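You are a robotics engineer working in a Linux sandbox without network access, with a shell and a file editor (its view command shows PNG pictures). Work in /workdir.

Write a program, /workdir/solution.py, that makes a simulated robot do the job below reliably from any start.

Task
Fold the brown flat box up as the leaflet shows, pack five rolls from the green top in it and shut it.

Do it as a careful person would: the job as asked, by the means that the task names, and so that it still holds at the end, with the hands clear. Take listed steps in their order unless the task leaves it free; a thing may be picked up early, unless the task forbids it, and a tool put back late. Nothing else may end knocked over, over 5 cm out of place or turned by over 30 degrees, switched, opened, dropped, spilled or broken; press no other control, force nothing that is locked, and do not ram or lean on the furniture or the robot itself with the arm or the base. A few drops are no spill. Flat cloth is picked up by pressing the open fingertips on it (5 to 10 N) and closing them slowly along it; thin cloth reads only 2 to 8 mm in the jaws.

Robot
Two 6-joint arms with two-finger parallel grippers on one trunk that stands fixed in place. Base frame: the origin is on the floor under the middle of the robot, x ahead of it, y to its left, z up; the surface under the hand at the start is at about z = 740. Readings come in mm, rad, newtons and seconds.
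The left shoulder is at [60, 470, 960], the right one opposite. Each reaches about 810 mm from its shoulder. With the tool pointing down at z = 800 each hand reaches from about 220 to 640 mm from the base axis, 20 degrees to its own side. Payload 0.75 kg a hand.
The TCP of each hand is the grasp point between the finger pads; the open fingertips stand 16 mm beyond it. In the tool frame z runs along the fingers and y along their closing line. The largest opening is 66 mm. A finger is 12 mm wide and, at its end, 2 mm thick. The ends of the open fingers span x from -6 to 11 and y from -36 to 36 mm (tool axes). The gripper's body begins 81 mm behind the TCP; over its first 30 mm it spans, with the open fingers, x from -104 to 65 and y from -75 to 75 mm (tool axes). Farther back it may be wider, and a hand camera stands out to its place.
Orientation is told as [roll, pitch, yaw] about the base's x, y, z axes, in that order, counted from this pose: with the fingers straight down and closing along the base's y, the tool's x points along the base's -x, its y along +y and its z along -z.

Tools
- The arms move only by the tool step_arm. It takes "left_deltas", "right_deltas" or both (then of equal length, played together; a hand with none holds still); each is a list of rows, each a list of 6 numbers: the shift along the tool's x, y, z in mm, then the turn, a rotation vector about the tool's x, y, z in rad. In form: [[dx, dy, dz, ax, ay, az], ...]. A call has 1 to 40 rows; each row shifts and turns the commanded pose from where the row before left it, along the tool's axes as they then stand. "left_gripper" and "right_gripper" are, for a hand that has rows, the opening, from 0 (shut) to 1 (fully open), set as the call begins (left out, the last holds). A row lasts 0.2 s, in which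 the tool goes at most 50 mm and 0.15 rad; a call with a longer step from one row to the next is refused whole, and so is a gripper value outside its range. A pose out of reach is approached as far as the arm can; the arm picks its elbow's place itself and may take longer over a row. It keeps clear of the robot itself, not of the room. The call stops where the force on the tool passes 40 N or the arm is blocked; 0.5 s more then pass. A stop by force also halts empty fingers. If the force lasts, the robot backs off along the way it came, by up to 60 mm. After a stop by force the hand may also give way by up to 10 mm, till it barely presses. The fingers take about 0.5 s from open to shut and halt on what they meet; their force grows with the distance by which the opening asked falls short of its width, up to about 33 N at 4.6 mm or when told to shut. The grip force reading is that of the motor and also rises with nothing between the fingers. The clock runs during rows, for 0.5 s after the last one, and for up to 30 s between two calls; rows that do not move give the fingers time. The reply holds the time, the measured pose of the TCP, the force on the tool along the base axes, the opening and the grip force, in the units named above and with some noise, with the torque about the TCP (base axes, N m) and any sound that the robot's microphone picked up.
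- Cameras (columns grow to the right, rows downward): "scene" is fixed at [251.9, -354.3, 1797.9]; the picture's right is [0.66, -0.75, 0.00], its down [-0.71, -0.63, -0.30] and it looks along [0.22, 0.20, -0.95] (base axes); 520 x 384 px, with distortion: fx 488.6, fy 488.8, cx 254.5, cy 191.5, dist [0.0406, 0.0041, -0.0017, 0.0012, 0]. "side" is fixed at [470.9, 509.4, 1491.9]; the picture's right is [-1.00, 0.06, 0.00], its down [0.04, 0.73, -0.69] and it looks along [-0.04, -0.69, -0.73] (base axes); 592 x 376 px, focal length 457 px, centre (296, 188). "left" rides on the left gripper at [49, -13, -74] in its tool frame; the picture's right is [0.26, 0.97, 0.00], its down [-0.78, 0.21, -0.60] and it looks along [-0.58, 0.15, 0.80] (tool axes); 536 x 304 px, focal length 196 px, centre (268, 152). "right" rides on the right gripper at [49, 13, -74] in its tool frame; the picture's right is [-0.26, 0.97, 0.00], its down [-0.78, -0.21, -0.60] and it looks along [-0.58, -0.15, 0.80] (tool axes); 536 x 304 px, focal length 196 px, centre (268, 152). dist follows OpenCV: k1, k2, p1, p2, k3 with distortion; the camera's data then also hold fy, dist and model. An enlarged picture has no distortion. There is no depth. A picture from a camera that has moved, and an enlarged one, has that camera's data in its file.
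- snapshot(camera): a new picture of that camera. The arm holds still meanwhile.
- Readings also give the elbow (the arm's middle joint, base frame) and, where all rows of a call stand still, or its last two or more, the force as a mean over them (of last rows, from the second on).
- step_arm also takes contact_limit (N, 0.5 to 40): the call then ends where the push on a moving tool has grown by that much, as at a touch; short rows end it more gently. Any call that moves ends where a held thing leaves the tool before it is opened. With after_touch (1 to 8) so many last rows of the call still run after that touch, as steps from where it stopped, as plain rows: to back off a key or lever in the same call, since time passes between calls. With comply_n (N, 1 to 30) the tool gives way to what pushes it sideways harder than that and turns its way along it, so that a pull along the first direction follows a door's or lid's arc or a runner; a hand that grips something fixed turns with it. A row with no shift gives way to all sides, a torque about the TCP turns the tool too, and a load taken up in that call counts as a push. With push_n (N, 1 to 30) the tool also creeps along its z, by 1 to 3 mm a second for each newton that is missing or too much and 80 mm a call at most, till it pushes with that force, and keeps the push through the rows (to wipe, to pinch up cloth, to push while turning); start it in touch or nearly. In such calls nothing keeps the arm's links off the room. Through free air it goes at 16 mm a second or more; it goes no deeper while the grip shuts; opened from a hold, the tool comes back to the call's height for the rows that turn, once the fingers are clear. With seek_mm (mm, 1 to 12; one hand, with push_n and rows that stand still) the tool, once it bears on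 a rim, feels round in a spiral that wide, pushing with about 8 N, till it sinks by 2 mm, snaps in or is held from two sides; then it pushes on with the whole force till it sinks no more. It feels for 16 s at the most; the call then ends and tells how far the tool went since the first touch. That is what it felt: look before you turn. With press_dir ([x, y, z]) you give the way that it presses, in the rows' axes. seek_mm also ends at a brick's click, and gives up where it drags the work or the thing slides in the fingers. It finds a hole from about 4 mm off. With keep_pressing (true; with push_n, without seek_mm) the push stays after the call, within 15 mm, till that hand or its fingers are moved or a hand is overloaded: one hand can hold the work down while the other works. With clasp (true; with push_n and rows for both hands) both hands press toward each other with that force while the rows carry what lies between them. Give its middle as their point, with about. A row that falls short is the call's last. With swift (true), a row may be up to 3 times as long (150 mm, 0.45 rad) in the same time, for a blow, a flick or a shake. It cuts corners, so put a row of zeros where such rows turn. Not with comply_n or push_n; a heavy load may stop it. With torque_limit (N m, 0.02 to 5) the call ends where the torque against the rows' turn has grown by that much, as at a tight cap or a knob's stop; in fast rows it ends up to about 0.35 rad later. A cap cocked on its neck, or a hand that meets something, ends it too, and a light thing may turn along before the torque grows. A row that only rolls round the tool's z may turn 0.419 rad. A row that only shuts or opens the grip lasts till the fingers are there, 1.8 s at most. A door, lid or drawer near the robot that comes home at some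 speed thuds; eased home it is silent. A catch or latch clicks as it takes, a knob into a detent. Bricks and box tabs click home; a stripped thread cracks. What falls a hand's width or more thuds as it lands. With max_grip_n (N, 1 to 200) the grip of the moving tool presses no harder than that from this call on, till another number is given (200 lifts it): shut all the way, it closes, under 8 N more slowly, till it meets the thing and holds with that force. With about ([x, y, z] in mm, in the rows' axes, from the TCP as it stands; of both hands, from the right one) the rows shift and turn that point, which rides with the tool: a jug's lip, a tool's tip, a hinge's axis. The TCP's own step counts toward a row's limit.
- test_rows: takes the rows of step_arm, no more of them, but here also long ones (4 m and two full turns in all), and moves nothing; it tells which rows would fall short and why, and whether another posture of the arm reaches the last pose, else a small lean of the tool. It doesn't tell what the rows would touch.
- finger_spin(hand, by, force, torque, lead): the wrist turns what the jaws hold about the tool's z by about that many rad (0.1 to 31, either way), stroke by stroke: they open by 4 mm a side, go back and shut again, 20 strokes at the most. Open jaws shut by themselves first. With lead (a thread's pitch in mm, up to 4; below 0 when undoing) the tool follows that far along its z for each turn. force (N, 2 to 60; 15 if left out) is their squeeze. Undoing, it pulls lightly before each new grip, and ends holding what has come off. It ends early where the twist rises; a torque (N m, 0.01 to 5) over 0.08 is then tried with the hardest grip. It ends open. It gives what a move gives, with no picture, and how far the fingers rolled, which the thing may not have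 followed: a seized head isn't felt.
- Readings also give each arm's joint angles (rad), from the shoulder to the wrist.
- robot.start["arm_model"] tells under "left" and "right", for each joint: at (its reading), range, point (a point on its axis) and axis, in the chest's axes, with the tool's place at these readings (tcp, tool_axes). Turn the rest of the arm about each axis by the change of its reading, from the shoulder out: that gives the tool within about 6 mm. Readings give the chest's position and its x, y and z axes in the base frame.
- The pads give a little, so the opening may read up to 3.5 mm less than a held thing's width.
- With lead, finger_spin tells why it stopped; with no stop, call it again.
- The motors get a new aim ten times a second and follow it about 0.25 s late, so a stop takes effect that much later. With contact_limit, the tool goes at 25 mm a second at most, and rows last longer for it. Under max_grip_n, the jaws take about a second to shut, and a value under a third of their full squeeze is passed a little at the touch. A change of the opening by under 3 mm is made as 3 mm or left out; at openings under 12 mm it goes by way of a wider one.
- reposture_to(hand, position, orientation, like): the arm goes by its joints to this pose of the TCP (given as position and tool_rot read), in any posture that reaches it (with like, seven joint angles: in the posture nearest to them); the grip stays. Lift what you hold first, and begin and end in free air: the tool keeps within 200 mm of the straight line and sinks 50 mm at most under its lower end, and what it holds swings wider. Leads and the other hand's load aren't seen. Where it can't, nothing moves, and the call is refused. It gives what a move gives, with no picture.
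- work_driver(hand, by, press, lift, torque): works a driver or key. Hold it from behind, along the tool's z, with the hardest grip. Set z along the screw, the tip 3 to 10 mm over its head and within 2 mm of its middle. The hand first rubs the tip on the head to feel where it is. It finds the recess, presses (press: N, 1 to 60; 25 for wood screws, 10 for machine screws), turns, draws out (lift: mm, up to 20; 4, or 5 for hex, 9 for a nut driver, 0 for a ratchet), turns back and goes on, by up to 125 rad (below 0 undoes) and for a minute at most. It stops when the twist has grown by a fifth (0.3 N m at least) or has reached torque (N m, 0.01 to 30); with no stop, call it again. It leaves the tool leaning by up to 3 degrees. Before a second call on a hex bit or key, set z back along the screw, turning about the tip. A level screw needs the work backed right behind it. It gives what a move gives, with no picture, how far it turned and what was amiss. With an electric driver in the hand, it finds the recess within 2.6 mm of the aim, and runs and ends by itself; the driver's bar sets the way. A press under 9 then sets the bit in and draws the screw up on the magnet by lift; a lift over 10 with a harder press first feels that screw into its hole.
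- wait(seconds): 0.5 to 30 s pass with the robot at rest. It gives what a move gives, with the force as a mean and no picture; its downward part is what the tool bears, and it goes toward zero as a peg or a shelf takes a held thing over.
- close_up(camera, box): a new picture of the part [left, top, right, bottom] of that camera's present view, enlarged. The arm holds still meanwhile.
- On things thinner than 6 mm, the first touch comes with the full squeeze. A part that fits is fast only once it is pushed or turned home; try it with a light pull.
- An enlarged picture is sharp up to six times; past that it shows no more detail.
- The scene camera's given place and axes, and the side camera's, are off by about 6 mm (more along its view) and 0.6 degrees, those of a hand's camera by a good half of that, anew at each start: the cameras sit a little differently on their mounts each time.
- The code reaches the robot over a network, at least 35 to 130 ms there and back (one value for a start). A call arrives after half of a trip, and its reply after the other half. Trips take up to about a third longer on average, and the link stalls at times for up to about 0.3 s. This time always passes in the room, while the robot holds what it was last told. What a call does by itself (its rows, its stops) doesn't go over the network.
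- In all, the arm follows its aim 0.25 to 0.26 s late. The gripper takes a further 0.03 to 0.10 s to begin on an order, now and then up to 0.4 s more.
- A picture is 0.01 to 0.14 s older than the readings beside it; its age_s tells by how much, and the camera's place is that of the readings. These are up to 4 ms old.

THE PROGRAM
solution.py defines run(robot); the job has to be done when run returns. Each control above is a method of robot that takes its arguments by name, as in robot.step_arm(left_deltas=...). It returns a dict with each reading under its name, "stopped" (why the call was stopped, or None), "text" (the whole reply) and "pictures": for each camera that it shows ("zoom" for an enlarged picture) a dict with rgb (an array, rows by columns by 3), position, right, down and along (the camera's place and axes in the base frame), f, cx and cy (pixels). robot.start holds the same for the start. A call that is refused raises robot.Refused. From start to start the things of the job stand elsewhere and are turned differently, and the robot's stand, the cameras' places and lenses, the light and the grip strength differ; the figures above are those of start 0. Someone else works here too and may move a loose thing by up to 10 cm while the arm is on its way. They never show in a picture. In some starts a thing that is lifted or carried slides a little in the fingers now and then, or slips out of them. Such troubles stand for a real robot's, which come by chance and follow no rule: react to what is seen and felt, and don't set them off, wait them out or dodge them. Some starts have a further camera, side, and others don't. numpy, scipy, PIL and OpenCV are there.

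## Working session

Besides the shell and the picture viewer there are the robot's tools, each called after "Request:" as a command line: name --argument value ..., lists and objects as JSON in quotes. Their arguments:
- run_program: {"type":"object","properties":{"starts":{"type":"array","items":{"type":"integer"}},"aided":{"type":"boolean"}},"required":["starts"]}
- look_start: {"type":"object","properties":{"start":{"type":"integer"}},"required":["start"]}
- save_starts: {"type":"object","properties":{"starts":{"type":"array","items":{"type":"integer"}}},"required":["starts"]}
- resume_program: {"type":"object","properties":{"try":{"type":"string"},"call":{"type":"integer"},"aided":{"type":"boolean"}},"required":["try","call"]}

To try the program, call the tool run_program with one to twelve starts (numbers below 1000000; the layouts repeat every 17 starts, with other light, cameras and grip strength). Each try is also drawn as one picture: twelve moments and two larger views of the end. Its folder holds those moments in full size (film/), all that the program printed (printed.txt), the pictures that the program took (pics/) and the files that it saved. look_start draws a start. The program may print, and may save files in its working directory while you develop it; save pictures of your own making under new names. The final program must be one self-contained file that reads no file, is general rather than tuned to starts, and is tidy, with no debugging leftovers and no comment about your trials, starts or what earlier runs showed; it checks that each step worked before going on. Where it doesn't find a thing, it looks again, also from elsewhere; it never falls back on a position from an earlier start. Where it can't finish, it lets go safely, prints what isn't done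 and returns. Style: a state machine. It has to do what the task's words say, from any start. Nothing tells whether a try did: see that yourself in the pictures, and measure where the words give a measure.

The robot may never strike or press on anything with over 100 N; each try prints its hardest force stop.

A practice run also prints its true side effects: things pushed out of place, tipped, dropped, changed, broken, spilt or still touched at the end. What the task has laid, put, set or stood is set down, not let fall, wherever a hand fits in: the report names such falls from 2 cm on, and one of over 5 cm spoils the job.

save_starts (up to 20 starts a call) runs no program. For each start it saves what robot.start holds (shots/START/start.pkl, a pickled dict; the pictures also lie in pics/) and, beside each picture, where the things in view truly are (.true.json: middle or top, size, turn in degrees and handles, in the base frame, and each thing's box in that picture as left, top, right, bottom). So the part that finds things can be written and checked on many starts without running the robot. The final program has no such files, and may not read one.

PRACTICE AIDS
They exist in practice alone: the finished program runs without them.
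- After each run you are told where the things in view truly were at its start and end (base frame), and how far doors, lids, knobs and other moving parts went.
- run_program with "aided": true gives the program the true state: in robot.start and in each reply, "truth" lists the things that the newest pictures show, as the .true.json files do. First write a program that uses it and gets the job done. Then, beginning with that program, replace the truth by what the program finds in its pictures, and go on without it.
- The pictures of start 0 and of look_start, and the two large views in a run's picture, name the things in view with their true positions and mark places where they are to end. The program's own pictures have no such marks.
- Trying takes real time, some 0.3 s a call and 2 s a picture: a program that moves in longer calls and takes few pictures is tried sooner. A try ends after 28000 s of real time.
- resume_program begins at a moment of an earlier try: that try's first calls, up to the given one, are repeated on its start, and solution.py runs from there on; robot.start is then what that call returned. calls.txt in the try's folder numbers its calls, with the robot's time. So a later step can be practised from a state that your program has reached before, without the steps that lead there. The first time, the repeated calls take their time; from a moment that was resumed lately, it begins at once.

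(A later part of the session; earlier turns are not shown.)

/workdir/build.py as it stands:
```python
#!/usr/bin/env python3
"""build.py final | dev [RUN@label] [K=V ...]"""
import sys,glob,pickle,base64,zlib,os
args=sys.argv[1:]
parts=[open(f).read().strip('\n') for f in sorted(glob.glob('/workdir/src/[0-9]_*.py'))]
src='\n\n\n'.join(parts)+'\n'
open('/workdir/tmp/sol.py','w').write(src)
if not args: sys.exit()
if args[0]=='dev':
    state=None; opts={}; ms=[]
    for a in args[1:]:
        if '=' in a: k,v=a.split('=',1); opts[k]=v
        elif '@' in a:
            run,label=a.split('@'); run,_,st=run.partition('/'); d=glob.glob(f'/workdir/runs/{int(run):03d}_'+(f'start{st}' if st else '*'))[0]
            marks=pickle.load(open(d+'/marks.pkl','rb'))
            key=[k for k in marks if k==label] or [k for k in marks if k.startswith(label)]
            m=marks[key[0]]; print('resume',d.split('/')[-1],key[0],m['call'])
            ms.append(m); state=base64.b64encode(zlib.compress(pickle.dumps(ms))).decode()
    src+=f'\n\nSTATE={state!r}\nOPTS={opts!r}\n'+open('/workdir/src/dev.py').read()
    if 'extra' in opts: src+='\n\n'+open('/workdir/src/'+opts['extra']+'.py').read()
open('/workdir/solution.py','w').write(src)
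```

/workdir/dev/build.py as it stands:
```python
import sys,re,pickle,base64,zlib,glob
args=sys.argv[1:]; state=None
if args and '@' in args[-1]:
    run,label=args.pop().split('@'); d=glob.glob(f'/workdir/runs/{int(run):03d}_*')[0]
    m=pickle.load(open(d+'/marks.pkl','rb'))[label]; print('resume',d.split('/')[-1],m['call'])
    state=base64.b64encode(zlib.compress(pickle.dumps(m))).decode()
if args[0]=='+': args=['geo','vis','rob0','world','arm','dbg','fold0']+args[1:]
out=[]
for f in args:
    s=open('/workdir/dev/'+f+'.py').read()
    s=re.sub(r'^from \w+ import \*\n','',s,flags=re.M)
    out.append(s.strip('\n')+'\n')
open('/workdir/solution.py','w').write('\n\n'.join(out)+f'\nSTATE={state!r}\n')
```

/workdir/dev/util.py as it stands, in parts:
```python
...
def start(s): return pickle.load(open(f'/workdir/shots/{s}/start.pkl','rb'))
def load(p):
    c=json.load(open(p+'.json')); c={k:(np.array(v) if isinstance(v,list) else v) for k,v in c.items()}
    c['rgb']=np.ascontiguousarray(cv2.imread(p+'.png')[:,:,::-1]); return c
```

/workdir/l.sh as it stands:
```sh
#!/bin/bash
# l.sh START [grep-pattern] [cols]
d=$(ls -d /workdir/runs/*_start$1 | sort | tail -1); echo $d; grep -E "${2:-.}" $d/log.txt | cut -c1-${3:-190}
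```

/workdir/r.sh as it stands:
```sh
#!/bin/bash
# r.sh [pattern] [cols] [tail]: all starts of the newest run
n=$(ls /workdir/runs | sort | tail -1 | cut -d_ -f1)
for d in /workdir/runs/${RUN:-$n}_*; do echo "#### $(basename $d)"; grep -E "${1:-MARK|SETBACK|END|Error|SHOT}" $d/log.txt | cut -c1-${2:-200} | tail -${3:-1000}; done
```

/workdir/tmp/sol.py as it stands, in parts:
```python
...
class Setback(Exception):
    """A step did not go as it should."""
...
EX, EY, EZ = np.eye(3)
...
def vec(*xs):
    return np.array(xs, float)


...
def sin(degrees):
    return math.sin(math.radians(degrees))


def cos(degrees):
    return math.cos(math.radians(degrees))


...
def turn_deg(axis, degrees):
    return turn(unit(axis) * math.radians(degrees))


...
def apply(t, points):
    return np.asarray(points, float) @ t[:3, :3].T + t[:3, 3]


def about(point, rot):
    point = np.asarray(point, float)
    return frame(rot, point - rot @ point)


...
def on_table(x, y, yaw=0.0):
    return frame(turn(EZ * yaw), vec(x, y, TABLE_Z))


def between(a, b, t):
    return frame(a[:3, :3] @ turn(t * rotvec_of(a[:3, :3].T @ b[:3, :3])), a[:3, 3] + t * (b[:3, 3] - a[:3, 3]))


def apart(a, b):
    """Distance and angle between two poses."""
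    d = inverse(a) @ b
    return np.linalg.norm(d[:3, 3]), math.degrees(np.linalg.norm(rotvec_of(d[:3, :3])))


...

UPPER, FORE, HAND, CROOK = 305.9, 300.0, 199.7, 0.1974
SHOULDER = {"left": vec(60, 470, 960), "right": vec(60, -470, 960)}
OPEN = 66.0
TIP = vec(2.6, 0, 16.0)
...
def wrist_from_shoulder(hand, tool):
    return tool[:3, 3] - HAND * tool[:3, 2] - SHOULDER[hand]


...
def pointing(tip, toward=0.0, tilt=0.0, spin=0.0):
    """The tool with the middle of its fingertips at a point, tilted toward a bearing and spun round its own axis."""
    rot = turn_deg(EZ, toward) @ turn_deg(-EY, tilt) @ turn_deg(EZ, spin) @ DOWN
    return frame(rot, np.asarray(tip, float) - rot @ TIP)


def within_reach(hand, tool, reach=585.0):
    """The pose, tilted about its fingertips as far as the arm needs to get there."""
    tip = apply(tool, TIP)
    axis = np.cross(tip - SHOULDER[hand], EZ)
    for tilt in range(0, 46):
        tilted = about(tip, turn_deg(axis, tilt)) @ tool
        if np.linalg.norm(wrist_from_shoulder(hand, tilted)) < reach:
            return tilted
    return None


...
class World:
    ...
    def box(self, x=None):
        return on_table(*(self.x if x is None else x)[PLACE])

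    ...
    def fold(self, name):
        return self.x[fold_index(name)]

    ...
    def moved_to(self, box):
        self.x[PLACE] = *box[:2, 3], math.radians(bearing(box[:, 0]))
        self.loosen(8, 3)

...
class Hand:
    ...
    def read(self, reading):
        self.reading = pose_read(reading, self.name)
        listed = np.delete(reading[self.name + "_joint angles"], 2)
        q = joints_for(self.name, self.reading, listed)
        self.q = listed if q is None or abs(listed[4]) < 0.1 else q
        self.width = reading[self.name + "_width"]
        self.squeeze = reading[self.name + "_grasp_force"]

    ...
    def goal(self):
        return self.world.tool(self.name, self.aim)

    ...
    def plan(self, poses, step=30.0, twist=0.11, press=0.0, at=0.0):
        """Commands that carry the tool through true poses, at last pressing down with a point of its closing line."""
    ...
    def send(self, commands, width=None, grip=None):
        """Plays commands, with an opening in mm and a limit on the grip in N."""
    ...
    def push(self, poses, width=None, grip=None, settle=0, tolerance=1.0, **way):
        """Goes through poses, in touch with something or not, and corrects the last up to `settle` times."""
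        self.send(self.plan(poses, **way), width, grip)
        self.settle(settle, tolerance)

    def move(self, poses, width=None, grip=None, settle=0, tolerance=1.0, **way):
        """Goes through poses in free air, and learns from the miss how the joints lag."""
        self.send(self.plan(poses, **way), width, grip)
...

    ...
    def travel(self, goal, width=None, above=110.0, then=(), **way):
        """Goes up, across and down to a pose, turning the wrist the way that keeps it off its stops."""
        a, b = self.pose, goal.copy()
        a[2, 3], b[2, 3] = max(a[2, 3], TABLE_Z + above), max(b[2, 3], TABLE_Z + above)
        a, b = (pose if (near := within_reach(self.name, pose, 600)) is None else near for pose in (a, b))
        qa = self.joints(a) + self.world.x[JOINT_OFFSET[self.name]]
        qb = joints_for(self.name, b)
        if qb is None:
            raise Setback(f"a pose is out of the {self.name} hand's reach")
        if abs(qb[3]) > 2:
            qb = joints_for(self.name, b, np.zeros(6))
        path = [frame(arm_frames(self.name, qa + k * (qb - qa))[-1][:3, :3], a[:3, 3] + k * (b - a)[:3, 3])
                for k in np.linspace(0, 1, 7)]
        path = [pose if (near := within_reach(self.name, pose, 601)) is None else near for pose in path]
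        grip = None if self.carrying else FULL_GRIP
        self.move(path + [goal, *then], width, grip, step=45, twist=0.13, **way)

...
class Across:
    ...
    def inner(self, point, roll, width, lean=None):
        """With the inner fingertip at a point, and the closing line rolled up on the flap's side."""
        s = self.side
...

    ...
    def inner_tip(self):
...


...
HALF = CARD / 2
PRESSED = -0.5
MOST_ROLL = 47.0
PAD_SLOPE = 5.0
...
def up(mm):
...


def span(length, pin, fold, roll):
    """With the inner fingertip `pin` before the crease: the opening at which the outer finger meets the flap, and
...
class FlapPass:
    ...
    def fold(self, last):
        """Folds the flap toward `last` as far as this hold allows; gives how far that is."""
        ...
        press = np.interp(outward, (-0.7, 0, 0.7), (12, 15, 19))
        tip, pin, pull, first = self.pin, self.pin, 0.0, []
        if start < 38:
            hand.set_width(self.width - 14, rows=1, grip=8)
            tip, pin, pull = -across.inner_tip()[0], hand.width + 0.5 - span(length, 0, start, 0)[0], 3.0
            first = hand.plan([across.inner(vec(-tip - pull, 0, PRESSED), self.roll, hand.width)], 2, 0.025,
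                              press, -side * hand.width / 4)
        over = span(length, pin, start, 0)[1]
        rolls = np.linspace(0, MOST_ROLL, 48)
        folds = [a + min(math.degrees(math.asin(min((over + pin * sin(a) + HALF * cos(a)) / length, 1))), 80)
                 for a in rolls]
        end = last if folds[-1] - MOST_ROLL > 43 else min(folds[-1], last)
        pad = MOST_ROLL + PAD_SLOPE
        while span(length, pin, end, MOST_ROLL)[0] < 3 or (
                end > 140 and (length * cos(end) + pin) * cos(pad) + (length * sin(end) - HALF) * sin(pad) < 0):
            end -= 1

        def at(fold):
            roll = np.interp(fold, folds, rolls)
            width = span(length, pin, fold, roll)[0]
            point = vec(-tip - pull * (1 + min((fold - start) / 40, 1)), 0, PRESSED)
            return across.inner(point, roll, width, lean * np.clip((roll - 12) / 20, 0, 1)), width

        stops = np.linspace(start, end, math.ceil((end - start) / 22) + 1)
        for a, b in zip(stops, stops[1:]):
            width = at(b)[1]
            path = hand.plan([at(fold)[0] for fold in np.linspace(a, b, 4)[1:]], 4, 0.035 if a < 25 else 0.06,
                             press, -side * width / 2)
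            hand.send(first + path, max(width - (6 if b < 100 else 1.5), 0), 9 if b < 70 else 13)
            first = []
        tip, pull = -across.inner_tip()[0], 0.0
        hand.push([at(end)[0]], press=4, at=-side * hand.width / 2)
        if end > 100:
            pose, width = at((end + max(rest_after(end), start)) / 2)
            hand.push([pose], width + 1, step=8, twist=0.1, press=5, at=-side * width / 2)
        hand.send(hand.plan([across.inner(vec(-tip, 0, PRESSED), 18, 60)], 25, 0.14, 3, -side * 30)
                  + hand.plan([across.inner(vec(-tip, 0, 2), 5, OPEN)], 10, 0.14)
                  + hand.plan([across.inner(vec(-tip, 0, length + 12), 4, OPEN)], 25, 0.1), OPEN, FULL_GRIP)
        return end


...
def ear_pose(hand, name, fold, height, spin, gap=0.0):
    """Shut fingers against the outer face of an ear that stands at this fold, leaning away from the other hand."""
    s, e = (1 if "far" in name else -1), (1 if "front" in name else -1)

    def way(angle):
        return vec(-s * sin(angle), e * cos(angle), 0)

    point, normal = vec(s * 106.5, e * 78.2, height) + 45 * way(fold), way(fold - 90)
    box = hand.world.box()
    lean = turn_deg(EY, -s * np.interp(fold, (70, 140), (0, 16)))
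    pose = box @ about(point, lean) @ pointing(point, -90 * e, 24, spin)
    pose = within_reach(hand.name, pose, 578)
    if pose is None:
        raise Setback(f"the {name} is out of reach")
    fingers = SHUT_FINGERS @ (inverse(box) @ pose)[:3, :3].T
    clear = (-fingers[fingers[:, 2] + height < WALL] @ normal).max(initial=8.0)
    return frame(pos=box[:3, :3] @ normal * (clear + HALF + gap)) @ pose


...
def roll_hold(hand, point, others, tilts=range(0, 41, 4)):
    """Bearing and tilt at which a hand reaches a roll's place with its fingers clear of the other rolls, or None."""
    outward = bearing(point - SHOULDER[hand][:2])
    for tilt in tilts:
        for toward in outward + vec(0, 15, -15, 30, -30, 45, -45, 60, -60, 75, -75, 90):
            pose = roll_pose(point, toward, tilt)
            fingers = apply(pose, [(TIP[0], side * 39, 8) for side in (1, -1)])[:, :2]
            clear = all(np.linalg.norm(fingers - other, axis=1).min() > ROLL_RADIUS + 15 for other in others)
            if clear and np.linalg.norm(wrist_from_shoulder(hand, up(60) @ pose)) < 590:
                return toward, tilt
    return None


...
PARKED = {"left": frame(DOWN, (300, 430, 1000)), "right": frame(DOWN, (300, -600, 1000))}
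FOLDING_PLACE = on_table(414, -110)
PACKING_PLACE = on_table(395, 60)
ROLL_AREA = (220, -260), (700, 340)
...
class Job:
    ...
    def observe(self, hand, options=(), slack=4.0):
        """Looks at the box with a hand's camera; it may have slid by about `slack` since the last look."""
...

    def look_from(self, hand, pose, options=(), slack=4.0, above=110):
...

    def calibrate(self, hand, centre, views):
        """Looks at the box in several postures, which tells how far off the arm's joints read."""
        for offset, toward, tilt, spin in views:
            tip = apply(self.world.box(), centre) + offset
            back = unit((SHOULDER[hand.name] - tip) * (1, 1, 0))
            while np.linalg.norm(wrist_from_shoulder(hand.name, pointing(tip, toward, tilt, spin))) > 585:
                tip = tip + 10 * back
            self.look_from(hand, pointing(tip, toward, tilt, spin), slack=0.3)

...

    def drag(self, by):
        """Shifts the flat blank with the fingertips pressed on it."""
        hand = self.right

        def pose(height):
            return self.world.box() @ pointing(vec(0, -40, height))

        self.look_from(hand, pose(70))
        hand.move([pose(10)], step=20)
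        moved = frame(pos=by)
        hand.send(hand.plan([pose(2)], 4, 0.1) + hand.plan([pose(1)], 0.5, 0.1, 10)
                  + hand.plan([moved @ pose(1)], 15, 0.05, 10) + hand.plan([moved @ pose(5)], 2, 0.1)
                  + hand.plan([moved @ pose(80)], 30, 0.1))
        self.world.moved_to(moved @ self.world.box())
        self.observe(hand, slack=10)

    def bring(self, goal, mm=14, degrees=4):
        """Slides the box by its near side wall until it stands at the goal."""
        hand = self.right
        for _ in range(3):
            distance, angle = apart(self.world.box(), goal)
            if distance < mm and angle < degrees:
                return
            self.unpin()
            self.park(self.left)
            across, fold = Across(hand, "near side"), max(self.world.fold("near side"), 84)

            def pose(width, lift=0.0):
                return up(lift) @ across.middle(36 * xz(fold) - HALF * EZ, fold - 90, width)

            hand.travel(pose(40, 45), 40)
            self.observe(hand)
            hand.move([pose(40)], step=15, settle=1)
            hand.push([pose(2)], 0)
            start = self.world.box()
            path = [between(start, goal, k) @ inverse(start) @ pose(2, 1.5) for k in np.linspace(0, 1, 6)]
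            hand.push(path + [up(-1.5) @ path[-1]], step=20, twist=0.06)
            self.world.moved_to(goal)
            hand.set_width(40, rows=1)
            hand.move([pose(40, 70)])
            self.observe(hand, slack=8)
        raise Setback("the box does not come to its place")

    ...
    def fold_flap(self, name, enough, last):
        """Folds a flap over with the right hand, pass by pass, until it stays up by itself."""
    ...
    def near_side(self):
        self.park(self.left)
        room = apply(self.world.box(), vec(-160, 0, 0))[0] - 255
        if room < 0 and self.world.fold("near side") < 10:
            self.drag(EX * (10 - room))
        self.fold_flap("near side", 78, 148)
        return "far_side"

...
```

Request:
run_program --starts '[2,5,7]' --aided true

```text
start 2: the program ran to its end; ended at 207 s after 143 calls; force stops 1, the hardest at 40 N; side effects: band box is still touched; band box right side is still touched; picture: runs/064_start2/film.png
truly, at the start (base frame, mm): brown flat box middle [435.0, -249.0, 741.0], turned 179.0 degrees; roll middle [347.0, 76.0, 750.0], turned -33.0 degrees; brown flat box inside top [435.0, -250.0, 743.0], turned 179.0 degrees; roll middle [310.0, -24.0, 750.0], turned -65.0 degrees; roll middle [440.0, -20.0, 750.0], turned 10.0 degrees; roll middle [447.0, 82.0, 750.0], turned 29.0 degrees; roll middle [556.0, 22.0, 750.0], turned 82.0 degrees; brown flat box right side middle [302.0, -246.0, 741.0], turned to 0.0 degrees (shut 90.0, open 0.0); brown flat box front wall middle [437.0, -140.0, 741.0], turned to -0.0 degrees (shut 90.0, open 0.0); brown flat box back wall middle [433.0, -357.0, 741.0], turned to -0.0 degrees (shut 90.0, open 0.0); brown flat box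 right front ear middle [304.0, -139.0, 741.0], turned to -0.0 degrees (shut 90.0, open 0.0); brown flat box wall top middle [438.0, -111.0, 741.0], turned to -0.0 degrees (shut 90.0, open 0.0); brown flat box right back ear middle [300.0, -354.0, 741.0], turned to 0.0 degrees (shut 90.0, open 0.0); brown flat box inner wall middle [438.0, -81.0, 741.0], turned to -0.0 degrees (shut 90.0, open 0.0); brown flat box left side middle [568.0, -251.0, 741.0], turned to 0.0 degrees (shut 90.0, open 0.0); brown flat box left front ear middle [570.0, -144.0, 741.0], turned to -0.0 degrees (shut 90.0, open 0.0)
truly, at the end (base frame, mm): brown flat box middle [449.0, -245.0, 741.0], turned -179.0 degrees; roll middle [292.0, 205.0, 750.0], turned 26.0 degrees; brown flat box inside top [449.0, -247.0, 743.0], turned -179.0 degrees; roll middle [354.0, 208.0, 750.0], turned -19.0 degrees; roll middle [420.0, 209.0, 750.0], turned 88.0 degrees; roll middle [487.0, 208.0, 750.0], turned 31.0 degrees; roll middle [553.0, 213.0, 750.0], turned -29.0 degrees; brown flat box right side middle [363.0, -247.0, 758.0], turned to 141.8 degrees (shut 90.0, open 0.0); brown flat box right front ear middle [355.0, -141.0, 764.0], turned to -15.8 degrees (shut 90.0, open 0.0); brown flat box right back ear middle [361.0, -354.0, 764.0], turned to -15.7 degrees (shut 90.0, open 0.0); brown flat box front wall middle [446.0, -137.0, 742.0], turned to 0.1 degrees (shut 90.0, open 0.0); brown flat box back wall middle [451.0, -353.0, 742.0], turned to 0.1 degrees (shut 90.0, open 0.0); brown flat box wall top middle [445.0, -107.0, 742.0], turned to -0.0 degrees (shut 90.0, open 0.0); brown flat box inner wall middle [444.0, -77.0, 742.0], turned to -0.0 degrees (shut 90.0, open 0.0); brown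 flat box left side middle [582.0, -242.0, 742.0], turned to 0.2 degrees (shut 90.0, open 0.0); brown flat box right lid wing middle [332.0, -463.0, 742.0], turned to 0.2 degrees (shut 90.0, open 0.0)
truly, parts that move: brown flat box right side turns from 90 (shut) to 0 (open) degrees: 0 at the start, 0 to 141.8 on the way, 141.8 at the end; brown flat box front wall turns from 90 (shut) to 0 (open) degrees: -0 at the start, -0 to 0.2 on the way, 0.1 at the end; brown flat box back wall turns from 90 (shut) to 0 (open) degrees: -0 at the start, -0 to 0.1 on the way, 0.1 at the end; brown flat box right front ear turns from 90 (shut) to 0 (open) degrees: -0 at the start, -15.8 to -0 on the way, -15.8 at the end; brown flat box wall top turns from 90 (shut) to 0 (open) degrees: -0 at the start, -0 to -0 on the way, -0 at the end; brown flat box right back ear turns from 90 (shut) to 0 (open) degrees: 0 at the start, -15.7 to 0.1 on the way, -15.7 at the end; brown flat box inner wall turns from 90 (shut) to 0 (open) degrees: -0 at the start, -0 to -0 on the way, -0 at the end; brown flat box left side turns from 90 (shut) to 0 (open) degrees: 0 at the start, 0 to 0.2 on the way, 0.2 at the end

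start 5: the program ran to its end; ended at 77 s after 47 calls; force stops 0; side effects: none; picture: runs/064_start5/film.png
truly, at the start (base frame, mm): brown flat box middle [481.0, -305.0, 741.0], turned -163.0 degrees; roll middle [437.0, -16.0, 750.0], turned 14.0 degrees; brown flat box inside top [481.0, -306.0, 743.0], turned -163.0 degrees; roll middle [361.0, -34.0, 750.0], turned -86.0 degrees; roll middle [390.0, 119.0, 750.0], turned -11.0 degrees; roll middle [506.0, 76.0, 750.0], turned 55.0 degrees; roll middle [592.0, -81.0, 750.0], turned 110.0 degrees; brown flat box right side middle [353.0, -344.0, 741.0], turned to 0.0 degrees (shut 90.0, open 0.0); brown flat box right front ear middle [322.0, -241.0, 741.0], turned to -0.0 degrees (shut 90.0, open 0.0); brown flat box front wall middle [449.0, -201.0, 741.0], turned to -0.0 degrees (shut 90.0, open 0.0); brown flat box wall top middle [440.0, -172.0, 741.0], turned to -0.0 degrees (shut 90.0, open 0.0); brown flat box inner wall middle [431.0, -144.0, 741.0], turned to -0.0 degrees (shut 90.0, open 0.0); brown flat box right back ear middle [385.0, -446.0, 741.0], turned to 0.0 degrees (shut 90.0, open 0.0); brown flat box back wall middle [512.0, -408.0, 741.0], turned to -0.0 degrees (shut 90.0, open 0.0); brown flat box left side middle [608.0, -265.0, 741.0], turned to 0.0 degrees (shut 90.0, open 0.0); brown flat box left front ear middle [576.0, -163.0, 741.0], turned to -0.0 degrees (shut 90.0, open 0.0)
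truly, at the end (base frame, mm): brown flat box middle [481.0, -305.0, 741.0], turned -163.0 degrees; roll middle [285.0, 204.0, 750.0], turned -14.0 degrees; brown flat box inside top [481.0, -306.0, 743.0], turned -163.0 degrees; roll middle [348.0, 207.0, 750.0], turned 57.0 degrees; roll middle [361.0, -34.0, 750.0], turned -86.0 degrees; roll middle [592.0, -81.0, 750.0], turned 110.0 degrees; roll middle [519.0, -7.0, 750.0], turned 17.0 degrees; brown flat box inner wall middle [431.0, -144.0, 741.0], turned to -0.0 degrees (shut 90.0, open 0.0); brown flat box wall top middle [440.0, -172.0, 741.0], turned to -0.0 degrees (shut 90.0, open 0.0); brown flat box front wall middle [449.0, -201.0, 741.0], turned to -0.0 degrees (shut 90.0, open 0.0); brown flat box left front ear middle [576.0, -163.0, 741.0], turned to -0.0 degrees (shut 90.0, open 0.0); brown flat box right front ear middle [322.0, -241.0, 741.0], turned to -0.0 degrees (shut 90.0, open 0.0); brown flat box right lid wing middle [426.0, -546.0, 741.0], turned to 0.0 degrees (shut 90.0, open 0.0); brown flat box left side middle [608.0, -265.0, 741.0], turned to 0.0 degrees (shut 90.0, open 0.0); brown flat box right back ear middle [385.0, -446.0, 741.0], turned to 0.0 degrees (shut 90.0, open 0.0); brown flat box right side middle [353.0, -344.0, 741.0], turned to 0.0 degrees (shut 90.0, open 0.0)
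truly, parts that move: brown flat box right side turns from 90 (shut) to 0 (open) degrees: 0 at the start, 0 to 0 on the way, 0 at the end; brown flat box right front ear turns from 90 (shut) to 0 (open) degrees: -0 at the start, -0 to -0 on the way, -0 at the end; brown flat box front wall turns from 90 (shut) to 0 (open) degrees: -0 at the start, -0 to -0 on the way, -0 at the end; brown flat box wall top turns from 90 (shut) to 0 (open) degrees: -0 at the start, -0 to -0 on the way, -0 at the end; brown flat box inner wall turns from 90 (shut) to 0 (open) degrees: -0 at the start, -0 to -0 on the way, -0 at the end; brown flat box right back ear turns from 90 (shut) to 0 (open) degrees: 0 at the start, 0 to 0 on the way, 0 at the end; brown flat box back wall turns from 90 (shut) to 0 (open) degrees: -0 at the start, -0 to -0 on the way, -0 at the end; brown flat box left side turns from 90 (shut) to 0 (open) degrees: 0 at the start, 0 to 0 on the way, 0 at the end

start 7: the program ran to its end; ended at 261 s after 166 calls; force stops 0; side effects: band box right side is still touched; picture: runs/064_start7/film.png
truly, at the start (base frame, mm): brown flat box middle [447.0, -117.0, 741.0], turned 138.0 degrees; roll middle [539.0, 266.0, 750.0], turned 88.0 degrees; brown flat box inside top [446.0, -119.0, 743.0], turned 138.0 degrees; roll middle [321.0, 251.0, 750.0], turned -20.0 degrees; roll middle [431.0, 160.0, 750.0], turned -4.0 degrees; roll middle [559.0, 164.0, 750.0], turned 111.0 degrees; roll middle [328.0, 173.0, 750.0], turned -90.0 degrees; brown flat box right back ear middle [276.0, -108.0, 741.0], turned to 0.0 degrees (shut 90.0, open 0.0); brown flat box right side middle [349.0, -28.0, 741.0], turned to 0.0 degrees (shut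 90.0, open 0.0); brown flat box back wall middle [375.0, -198.0, 741.0], turned to -0.0 degrees (shut 90.0, open 0.0); brown flat box right lid wing middle [212.0, -194.0, 741.0], turned to 0.0 degrees (shut 90.0, open 0.0); brown flat box right front ear middle [421.0, 52.0, 741.0], turned to -0.0 degrees (shut 90.0, open 0.0); brown flat box lid middle [305.0, -274.0, 741.0], turned to -0.0 degrees (shut 90.0, open 0.0); brown flat box front wall middle [520.0, -37.0, 741.0], turned to -0.0 degrees (shut 90.0, open 0.0); brown flat box wall top middle [540.0, -15.0, 741.0], turned to -0.0 degrees (shut 90.0, open 0.0); brown flat box left back ear middle [474.0, -286.0, 741.0], turned to 0.0 degrees (shut 90.0, open 0.0)
truly, at the end (base frame, mm): brown flat box middle [506.0, -143.0, 741.0], turned 148.0 degrees; roll middle [368.0, 208.0, 750.0], turned -82.0 degrees; brown flat box inside top [505.0, -144.0, 743.0], turned 148.0 degrees; roll middle [470.0, 206.0, 750.0], turned 155.0 degrees; roll middle [419.0, 250.0, 750.0], turned -10.0 degrees; roll middle [321.0, 251.0, 750.0], turned -20.0 degrees; roll middle [539.0, 266.0, 750.0], turned 88.0 degrees; brown flat box right side middle [432.0, -95.0, 761.0], turned to 132.0 degrees (shut 90.0, open 0.0); brown flat box right front ear middle [489.0, -4.0, 762.0], turned to -1.0 degrees (shut 90.0, open 0.0); brown flat box right back ear middle [373.0, -186.0, 762.0], turned to -1.0 degrees (shut 90.0, open 0.0); brown flat box front wall middle [565.0, -52.0, 742.0], turned to 0.1 degrees (shut 90.0, open 0.0); brown flat box back wall middle [448.0, -234.0, 742.0], turned to 0.1 degrees (shut 90.0, open 0.0); brown flat box wall top middle [581.0, -26.0, 742.0], turned to -0.0 degrees (shut 90.0,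 open 0.0); brown flat box inner wall middle [596.0, -2.0, 742.0], turned to -0.0 degrees (shut 90.0, open 0.0); brown flat box left side middle [619.0, -215.0, 742.0], turned to 0.3 degrees (shut 90.0, open 0.0); brown flat box right lid wing middle [288.0, -258.0, 742.0], turned to 0.1 degrees (shut 90.0, open 0.0)
truly, parts that move: brown flat box right back ear turns from 90 (shut) to 0 (open) degrees: 0 at the start, -8.8 to 0.2 on the way, -1 at the end; brown flat box right side turns from 90 (shut) to 0 (open) degrees: 0 at the start, 0 to 139.7 on the way, 132 at the end; brown flat box back wall turns from 90 (shut) to 0 (open) degrees: -0 at the start, -0 to 0.1 on the way, 0.1 at the end; brown flat box right lid wing turns from 90 (shut) to 0 (open) degrees: 0 at the start, 0 to 0.1 on the way, 0.1 at the end; brown flat box right front ear turns from 90 (shut) to 0 (open) degrees: -0 at the start, -8.8 to 0.2 on the way, -1 at the end; brown flat box lid turns from 90 (shut) to 0 (open) degrees: -0 at the start, -0.1 to -0 on the way, -0 at the end; brown flat box front wall turns from 90 (shut) to 0 (open) degrees: -0 at the start, -0 to 0.3 on the way, 0.1 at the end; brown flat box wall top turns from 90 (shut) to 0 (open) degrees: -0 at the start, -0 to -0 on the way, -0 at the end
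```

```bash
cd /workdir; ./r.sh
```

```text
#### 064_start2
=== MARK survey.0 real 0
=== MARK clear.16 real 13
=== MARK near_side.83 real 47
!!! SETBACK near_side stopped in row 3 (right hand): the force on the tool passed its limit at 40 N (the readings are from after the stop); the commanded pose is now the measured one send:781 <- fold:
SHOT end NBE=-16 NFE=-16 NS=142 box 449 -245 1 [[292.0, 205.0, 750.0, 0.0], [354.0, 208.0, 750.0, 0.0], [420.0, 209.0, 750.0, 0.0], [487.0, 208.0, 750.0, 0.0], [553.0, 213.0, 750.0, 0.0]]
END real 95 offsets [-0.5 -0.2  0.3  3.   0.9  3.8] [-0.1 -0.1  0.3 -0.8  2.1 -0.7]
#### 064_start5
=== MARK survey.0 real 0
=== MARK clear.16 real 14
!!! SETBACK clear a roll is not where it was pick_roll:1400 <- shift_roll:1430 <- put_rolls_aside:1454 <- clear:1474
SHOT end  box 481 -305 17 [[285.0, 204.0, 750.0, 0.0], [348.0, 207.0, 750.0, 0.0], [361.0, -34.0, 750.0, 0.0], [592.0, -81.0, 750.0, 0.0], [519.0, -7.0, 750.0, 0.0]]
END real 30 offsets [-0.1  0.  -0.1  1.3 -0.  -0.5] [ 0.5 -0.   0.3 -1.4  0.3 -1.5]
#### 064_start7
=== MARK survey.0 real 0
=== MARK clear.16 real 13
=== MARK near_side.56 real 33
!!! SETBACK near_side the right hand fell short of a pose send:774 <- fold:967 <- fold_flap:1253 <- near_side:1482
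SHOT end NBE=-1 NFE=-1 NS=132 box 506 -143 -32 [[368.0, 208.0, 750.0, 0.0], [470.0, 206.0, 750.0, 0.0], [419.0, 250.0, 750.0, 0.0], [321.0, 251.0, 750.0, 0.0], [539.0, 266.0, 750.0, 0.0]]
END real 120 offsets [ 0.5  0.5 -0.8  0.4  1.1  3.8] [ 1.7  0.2 -0.1 -5.3  1.5  2.5]
```

```bash
cd /workdir; ./l.sh 2 "fold:|SEE" 150 | tail -n +12; ./l.sh 7 "fold:|SEE" 250 | tail -14;  ./l.sh 5 . 150 | tail -8
```

```text
95 134s fold:967 R12 tip -129,0,11 miss -3,0,2 w57 g6 F-14,-9,21 | NS=20 box 433 -249 -1 
96 137s fold:967 R9 tip -123,0,17 miss -1,0,2 w56 g6 F-18,-7,25 | NS=37 box 436 -246 0 
97 138s fold:967 R6 tip -115,0,23 miss 0,0,1 w54 g5 F-21,-7,29 | NS=53 box 438 -245 1 
98 140s fold:970 R1 tip -115,1,23 miss 1,1,1 w50 g0 F4,1,3 | NS=23 box 442 -246 0 [stopped: stopped in row 1 (right hand): the held thing left the too
99 141s fold:970 R1 tip -115,1,22 miss 1,1,1 w50 g0 F-6,-3,10 | NS=23 box 442 -246 0 
100 143s fold:974 R10 tip -130,1,70 miss -0,1,1 w66 g0 F-2,-2,-8 | NS=23 box 443 -247 0 
102 SEE right fold_flap:1245 ok clash 0.07 0.2s box 436 -250 -0.2 err [-7.2 -2.8 -0.2] NS=23/23
104 SEE right fold_flap:1250 ok clash 0.02 0.1s box 436 -249 -0.2 err [-7.2 -2.3 -0.2] 
109 157s fold:942 R1 tip -125,0,3 miss 1,0,2 w60 g8 F3,-0,22 | NS=23 box 442 -247 0 
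110 160s fold:967 R12 tip -122,0,11 miss -3,0,2 w57 g8 F-14,-7,24 | NS=43 box 442 -247 0 
111 162s fold:967 R6 tip -117,-0,17 miss -4,-0,2 w53 g6 F-18,-7,28 | NS=62 box 443 -246 1 
112 164s fold:967 R6 tip -107,0,22 miss -1,0,2 w48 g11 F-17,-3,28 | NS=82 box 445 -245 1 
113 165s fold:970 R1 tip -108,1,22 miss 0,1,3 w47 g7 F2,1,11 | NS=83 box 445 -245 1 
114 168s fold:974 R9 tip -123,-0,69 miss -0,-0,0 w66 g0 F-1,-2,-7 | NS=28 box 442 -245 2 
116 SEE right fold_flap:1245 ok clash 0.08 0.2s box 435 -247 1.6 err [-7.3 -1.8 -0.4] NS=28/28
118 SEE right fold_flap:1250 ok clash 0.02 0.2s box 435 -247 1.6 err [-7.3 -1.8 -0.4] 
123 182s fold:942 R1 tip -122,-0,3 miss 2,-0,2 w57 g5 F3,-0,19 | NS=34 box 441 -245 2 
124 184s fold:967 R9 tip -117,-1,9 miss -2,-1,1 w48 g0 F-11,-6,21 | NS=61 box 440 -245 2 
125 186s fold:967 R6 tip -112,-1,14 miss -2,-1,0 w43 g0 F-18,-5,24 | NS=81 box 440 -245 2 
126 188s fold:967 R6 tip -105,-1,17 miss -2,-1,-1 w39 g0 F-19,-3,27 | NS=99 box 441 -245 2 
127 189s fold:970 R1 tip -105,-1,18 miss 3,-1,0 w41 g0 F12,7,-0 | NS=96 box 443 -245 1 
128 191s fold:974 R9 tip -125,-1,69 miss 0,-1,-0 w66 g0 F-2,-2,-8 | NS=51 box 449 -245 1 
130 SEE right fold_flap:1245 ok clash 0.07 0.2s box 441 -248 0.6 err [-7.9 -2.9 -0.4] NS=51/51
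132 SEE right fold_flap:1250 ok clash 0.03 0.1s box 441 -248 0.6 err [-7.8 -2.6 -0.4] 
138 202s fold:967 R4 tip -103,1,7 miss -0,1,2 w49 g0 F-10,-5,18 | NS=74 box 446 -245 1 
139 203s fold:967 R3 tip -97,0,9 miss -1,0,1 w37 g0 F-12,-5,21 | NS=94 box 446 -245 1 
140 204s fold:967 R4 tip -93,0,11 miss -2,0,2 w31 g0 F-19,-5,26 | NS=110 box 446 -245 1 
141 206s fold:967 R6 tip -85,0,11 miss -0,0,1 w22 g0 F-22,-4,29 | NS=133 box 447 -245 1 
142 207s fold:967 R3 tip -82,1,10 miss -0,1,4 w18 g12 F-2,-2,3 | NBE=-16 NFE=-16 NS=142 box 449 -245 1 [stopped: stopped in row 3 (right hand): the fo
!!! SETBACK near_side stopped in row 3 (right hand): the force on the tool passed its limit at 40 N (the readings are from after the stop); the comman
144 232s fold:942 R1 tip -124,-0,3 miss 1,-0,2 w59 g8 F1,-4,20 | NS=26 box 494 -138 -35 
145 234s fold:967 R9 tip -121,-1,10 miss -4,-1,2 w56 g8 F-9,-11,19 | NS=45 box 494 -138 -35 
146 236s fold:967 R6 tip -112,-2,15 miss -1,-2,0 w52 g7 F-13,-9,22 | NS=62 box 500 -139 -33 
147 239s fold:967 R6 tip -102,-3,16 miss 2,-3,-2 w39 g0 F-15,-12,28 | NS=89 box 503 -141 -33 
148 240s fold:970 R1 tip -103,-1,20 miss 2,-1,1 w42 g0 F-6,-14,13 | NS=88 box 504 -141 -33 
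149 242s fold:974 R10 tip -119,2,74 miss 1,2,5 w66 g0 F1,0,-7 | NS=45 box 506 -141 -33 
151 SEE right fold_flap:1245 ok clash 0.10 0.2s box 501 -145 -32.6 err [-4.8 -3.8  0.4] NS=46/45
153 SEE right fold_flap:1250 ok clash 0.02 0.1s box 501 -145 -32.6 err [-4.8 -3.6  0.4] 
160 254s fold:967 R6 tip -105,-0,7 miss 1,-0,1 w48 g0 F-2,-0,18 | NS=70 box 505 -141 -33 
161 256s fold:967 R5 tip -100,-1,9 miss 1,-1,-0 w38 g0 F-9,-8,19 | NS=90 box 505 -141 -33 
162 257s fold:967 R3 tip -95,-1,10 miss -0,-1,0 w29 g0 F-14,-11,25 | NS=106 box 506 -142 -33 
163 259s fold:967 R5 tip -88,-2,10 miss 0,-2,1 w20 g0 F-18,-13,31 | NS=128 box 506 -143 -33 
164 260s fold:967 R3 tip -86,-1,8 miss -1,-1,2 w15 g8 F-0,23,29 | NBE=-9 NFE=-9 NS=140 box 506 -143 -33 [right hand out of reach, approached as far as the arm can: row 2 (row 2: joint 2 at its end (1 is at the shoulder); short by 4.0 mm and 0.0 rad)]
!!! SETBACK near_side the right hand fell short of a pose send:774 <- fold:967 <- fold_flap:1253 <- near_side:1482
41 69s put_roll:1418 L2 tip 25,526,12 miss -1,0,4 w52 g22 F-3,6,11 |  box 481 -305 17 
42 70s put_roll:1418 L1 tip 26,524,11 miss -1,-2,3 w52 g21 F-6,11,14 |  box 481 -305 17 
43 73s put_roll:1420 L1 tip 26,523,11 miss -0,-3,3 w60 g0 F1,-1,-0 |  box 481 -305 17 
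44 74s put_roll:1421 L2 tip 25,525,53 miss -2,-1,1 w60 g0 F-0,0,-6 |  box 481 -305 17 
45 76s pick_roll:1396 L8 tip 42,288,45 miss -1,3,-7 w66 g0 F-7,18,3 |  box 481 -305 17 
!!! SETBACK clear a roll is not where it was pick_roll:1400 <- shift_roll:1430 <- put_rolls_aside:1454 <- clear:1474
SHOT end  box 481 -305 17 [[285.0, 204.0, 750.0, 0.0], [348.0, 207.0, 750.0, 0.0], [361.0, -34.0, 750.0, 0.0], [592.0, -81.0, 750.0, 0.0], [519.0, -7.
END real 30 offsets [-0.1  0.  -0.1  1.3 -0.  -0.5] [ 0.5 -0.   0.3 -1.4  0.3 -1.5]
```

```bash
cd /workdir; python3 - <<'E'
import pickle
s=pickle.load(open('shots/0/start.pkl','rb'))
for j in s['arm_model']['right']['joints'] if isinstance(s['arm_model']['right'],dict) and 'joints' in s['arm_model']['right'] else s['arm_model']['right']: print(j)
E
cat dev/util.py; grep -h "joints allow" -r runs/064_start7/calls.txt | head -2; head -c 600 runs/064_start7/calls.txt
```

```text
at
range
point
axis
slides
tcp
tool_axes
import json,glob,pickle
from geo import *
def truth_box(things):
    th={t['name']:t for t in things if t['name'].startswith('brown')}
    b=th.get('brown flat box')
    if b is None: return None
    yaw=np.radians(b['yaw']+180)
    return flat_frame(b['centre'][0],b['centre'][1],yaw)
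def start_truth(s):
    th=[]
    for f in sorted(glob.glob(f'/workdir/shots/{s}/pics/*.true.json')): th+=json.load(open(f))['things']
    rolls=sorted({tuple(t['centre']) for t in th if t['name']=='roll'})
    return truth_box(th),np.array(rolls)
def start(s): return pickle.load(open(f'/workdir/shots/{s}/start.pkl','rb'))
def load(p):
    c=json.load(open(p+'.json')); c={k:(np.array(v) if isinstance(v,list) else v) for k,v in c.items()}
    c['rgb']=np.ascontiguousarray(cv2.imread(p+'.png')[:,:,::-1]); return c
1 2.3 s step_arm
2 5.7 s step_arm
3 5.8 s snapshot
4 10.1 s step_arm
5 10.2 s snapshot
6 13.8 s step_arm
7 13.9 s snapshot
8 17.5 s step_arm
9 17.6 s snapshot
10 23.0 s step_arm
11 26.4 s step_arm
12 26.5 s snapshot
13 29.0 s step_arm
14 29.1 s snapshot
15 32.8 s step_arm
16 32.9 s snapshot
17 37.0 s step_arm
18 37.2 s close_up
19 40.9 s step_arm
20 41.0 s snapshot
21 41.9 s step_arm
22 42.9 s step_arm
23 43.7 s step_arm
24 44.9 s step_arm
25 47.4 s step_arm
26 48.4 s step_arm
27 49.2 s step_arm
28 50.4 s step_arm
29 51.5 s step_arm
30 53.8 s step_arm
31 53.9 s snapshot
32 54.8 s step_arm
33 5
```

```bash
cd /workdir; python3 - <<'E'
import pickle
for k in (0,7):
    s=pickle.load(open(f'shots/{k}/start.pkl','rb'))
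    print(s['arm_model']['right']['range'],s['arm_model']['left']['range'],s['arm_model']['right']['at'],s['arm_model']['right']['point'][:2])
E
```

```text
[[-3.05433, 3.05433], [-1.81514, 1.22173], [0.0, 0.0], [0.03491, 3.10669], [-3.05433, 3.05433], [-1.8326, 2.19911], [-3.05433, 3.05433]] [[-3.05433, 3.05433], [-1.81514, 1.22173], [0.0, 0.0], [0.03491, 3.10669], [-3.05433, 3.05433], [-1.8326, 2.19911], [-3.05433, 3.05433]] [0.89221, 0.22445, 0.0, 1.46259, 0.00105, 1.46398, 0.88872] [[60.0, -470.0, -48.1], [60.0, -470.0, 0.0]]
[[-3.05433, 3.05433], [-1.81514, 1.22173], [0.0, 0.0], [0.03491, 3.10669], [-3.05433, 3.05433], [-1.8326, 2.19911], [-3.05433, 3.05433]] [[-3.05433, 3.05433], [-1.81514, 1.22173], [0.0, 0.0], [0.03491, 3.10669], [-3.05433, 3.05433], [-1.8326, 2.19911], [-3.05433, 3.05433]] [0.92642, 0.39863, 0.0, 1.30568, 0.00332, 1.45002, 0.9231] [[60.0, -470.0, -48.1], [60.0, -470.0, 0.0]]
```

```bash
cd /workdir; cat > ed.py <<'E'
"""usage in heredoc: from ed import *; sub(file, old, new)"""
import glob
def sub(n,old,new,count=1):
    p=glob.glob(f'/workdir/src/{n}*.py')[0]; s=open(p).read()
    assert s.count(old)>=1, ('missing',n,old[:80])
    assert count!=1 or s.count(old)==1, ('many',n,old[:80])
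    open(p,'w').write(s.replace(old,new))
def cut(n,start,end,new):
    """replace from start up to (not including) end"""
    p=glob.glob(f'/workdir/src/{n}*.py')[0]; s=open(p).read()
    assert s.count(start)==1, ('start',s.count(start),start)
    i=s.index(start); j=s.index(end,i+len(start)) if end else len(s)
    open(p,'w').write(s[:i]+new+s[j:])
E
python3 - <<'E'
from ed import *
sub(1,"UPPER, FORE, HAND, CROOK = 305.9, 300.0, 199.7, 0.1974\n","UPPER, FORE, HAND, CROOK, SHOULDER_STOP = 305.9, 300.0, 199.7, 0.1974, 1.2217\n")
cut(1,"def within_reach(",None,'''def spare_reach(hand, tool):
    """How much farther the arm could stretch at a pose."""
    w = wrist_from_shoulder(hand, tool)
    d = np.linalg.norm(w)
    short = min(max(math.acos(w[2] / d) - CROOK - SHOULDER_STOP, 0), 1)
    return UPPER * math.cos(short) + math.sqrt(FORE ** 2 - (UPPER * math.sin(short)) ** 2) - d


def within_reach(hand, tool, spare=14.0):
    """The pose, tilted about its fingertips as far as the arm needs to get there."""
    tip = apply(tool, TIP)
    axis = np.cross(tip - SHOULDER[hand], EZ)
    for tilt in range(0, 46):
        tilted = about(tip, turn_deg(axis, tilt)) @ tool
        if spare_reach(hand, tilted) > spare:
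            return tilted
    return None
''')
sub(4,"within_reach(self.name, pose, 600)","within_reach(self.name, pose, 6)")
sub(4,"within_reach(self.name, pose, 601)","within_reach(self.name, pose, 5)")
sub(4,'''        self.squeeze = reading[self.name + "_grasp_force"]''','''        self.force = np.linalg.norm(reading[self.name + "_ft_force"])''')
sub(5,"within_reach(hand.name, pose, 578)","within_reach(hand.name, pose, 19)")
sub(5,"np.linalg.norm(wrist_from_shoulder(hand, up(60) @ pose)) < 590:","min(spare_reach(hand, pose), spare_reach(hand, up(60) @ pose)) > 12:")
sub(6,"np.linalg.norm(wrist_from_shoulder(hand.name, pointing(tip, toward, tilt, spin))) > 585","spare_reach(hand.name, pointing(tip, toward, tilt, spin)) < 20")
cut(5,"        rolls = np.linspace(0, MOST_ROLL, 48)","        def at(fold):",'''        most = next((roll for roll in range(MOST_ROLL, 20, -3)
                     if spare_reach(hand.name, across.inner(vec(-tip - 6, 0, 0), roll, 15, lean)) > 12), 20)
        rolls = np.linspace(0, most, 48)
        folds = [a + min(math.degrees(math.asin(min((over + pin * sin(a) + HALF * cos(a)) / length, 1))), 80)
                 for a in rolls]
        end = last if folds[-1] - most > 43 else min(folds[-1], last)
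        pad = most + PAD_SLOPE
        while span(length, pin, end, most)[0] < 3 or (
                end > 140 and (length * cos(end) + pin) * cos(pad) + (length * sin(end) - HALF) * sin(pad) < 0):
            end -= 1

''')
sub(5,"MOST_ROLL = 47.0","MOST_ROLL = 47")
cut(5,"        for a, b in zip(stops, stops[1:]):","        if end > 100:",'''        for a, b in zip(stops, stops[1:]):
            width, press = at(b)[1], max(press - max(hand.force - 30, 0) - 1.5 * (a > 60), 6)
            path = hand.plan([at(fold)[0] for fold in np.linspace(a, b, 4)[1:]], 4, 0.035 if a < 25 else 0.06,
                             press, -side * width / 2)
            try:
                hand.send(first + path, max(width - (6 if b < 100 else 1.5), 0), 9 if b < 70 else 13)
            except Setback:
                end = (a + b) / 2
                break
            first = []
        tip, pull = -across.inner_tip()[0], 0.0
        hand.push([at(end)[0]], press=4, at=-side * hand.width / 2)
''')
cut(6,"    def drag(self, by):","    def bring(",'''    def drag(self, goal):
        """Shifts and turns the flat blank, with the fingertips pressed on it, until it lies at the goal."""
        hand = self.right

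        def pose(height, box=None):
            return (self.world.box() if box is None else box) @ pointing(vec(0, -40, height))

        self.look_from(hand, pose(70))
        for _ in range(4):
            distance, angle = apart(self.world.box(), goal)
            if distance < 14 and angle < 5:
                return
            hand.move([pose(10)], step=20)
            path = [pose(1, between(self.world.box(), goal, k)) for k in np.linspace(0, 1, 6)]
            hand.send(hand.plan([pose(2)], 4, 0.1) + hand.plan(path[:1], 0.5, 0.1, 10) + hand.plan(path, 15, 0.05, 10)
                      + hand.plan([pose(5, goal)], 2, 0.1) + hand.plan([pose(70, goal)], 30, 0.1))
            self.world.moved_to(goal)
            self.observe(hand, slack=10)
        raise Setback("the blank does not come to its place")

''')
cut(6,"        room = apply(self.world.box()","        self.fold_flap(\"near side\"",'''        if self.world.fold("near side") < 30:
            self.drag(BLANK_PLACE)
''')
sub(6,"FOLDING_PLACE = on_table(414, -110)\n","BLANK_PLACE = on_table(424, -135)\nFOLDING_PLACE = on_table(414, -110)\n")
E
./build.py dev truth=1 setbacks=1
```

```text
(no output)
```

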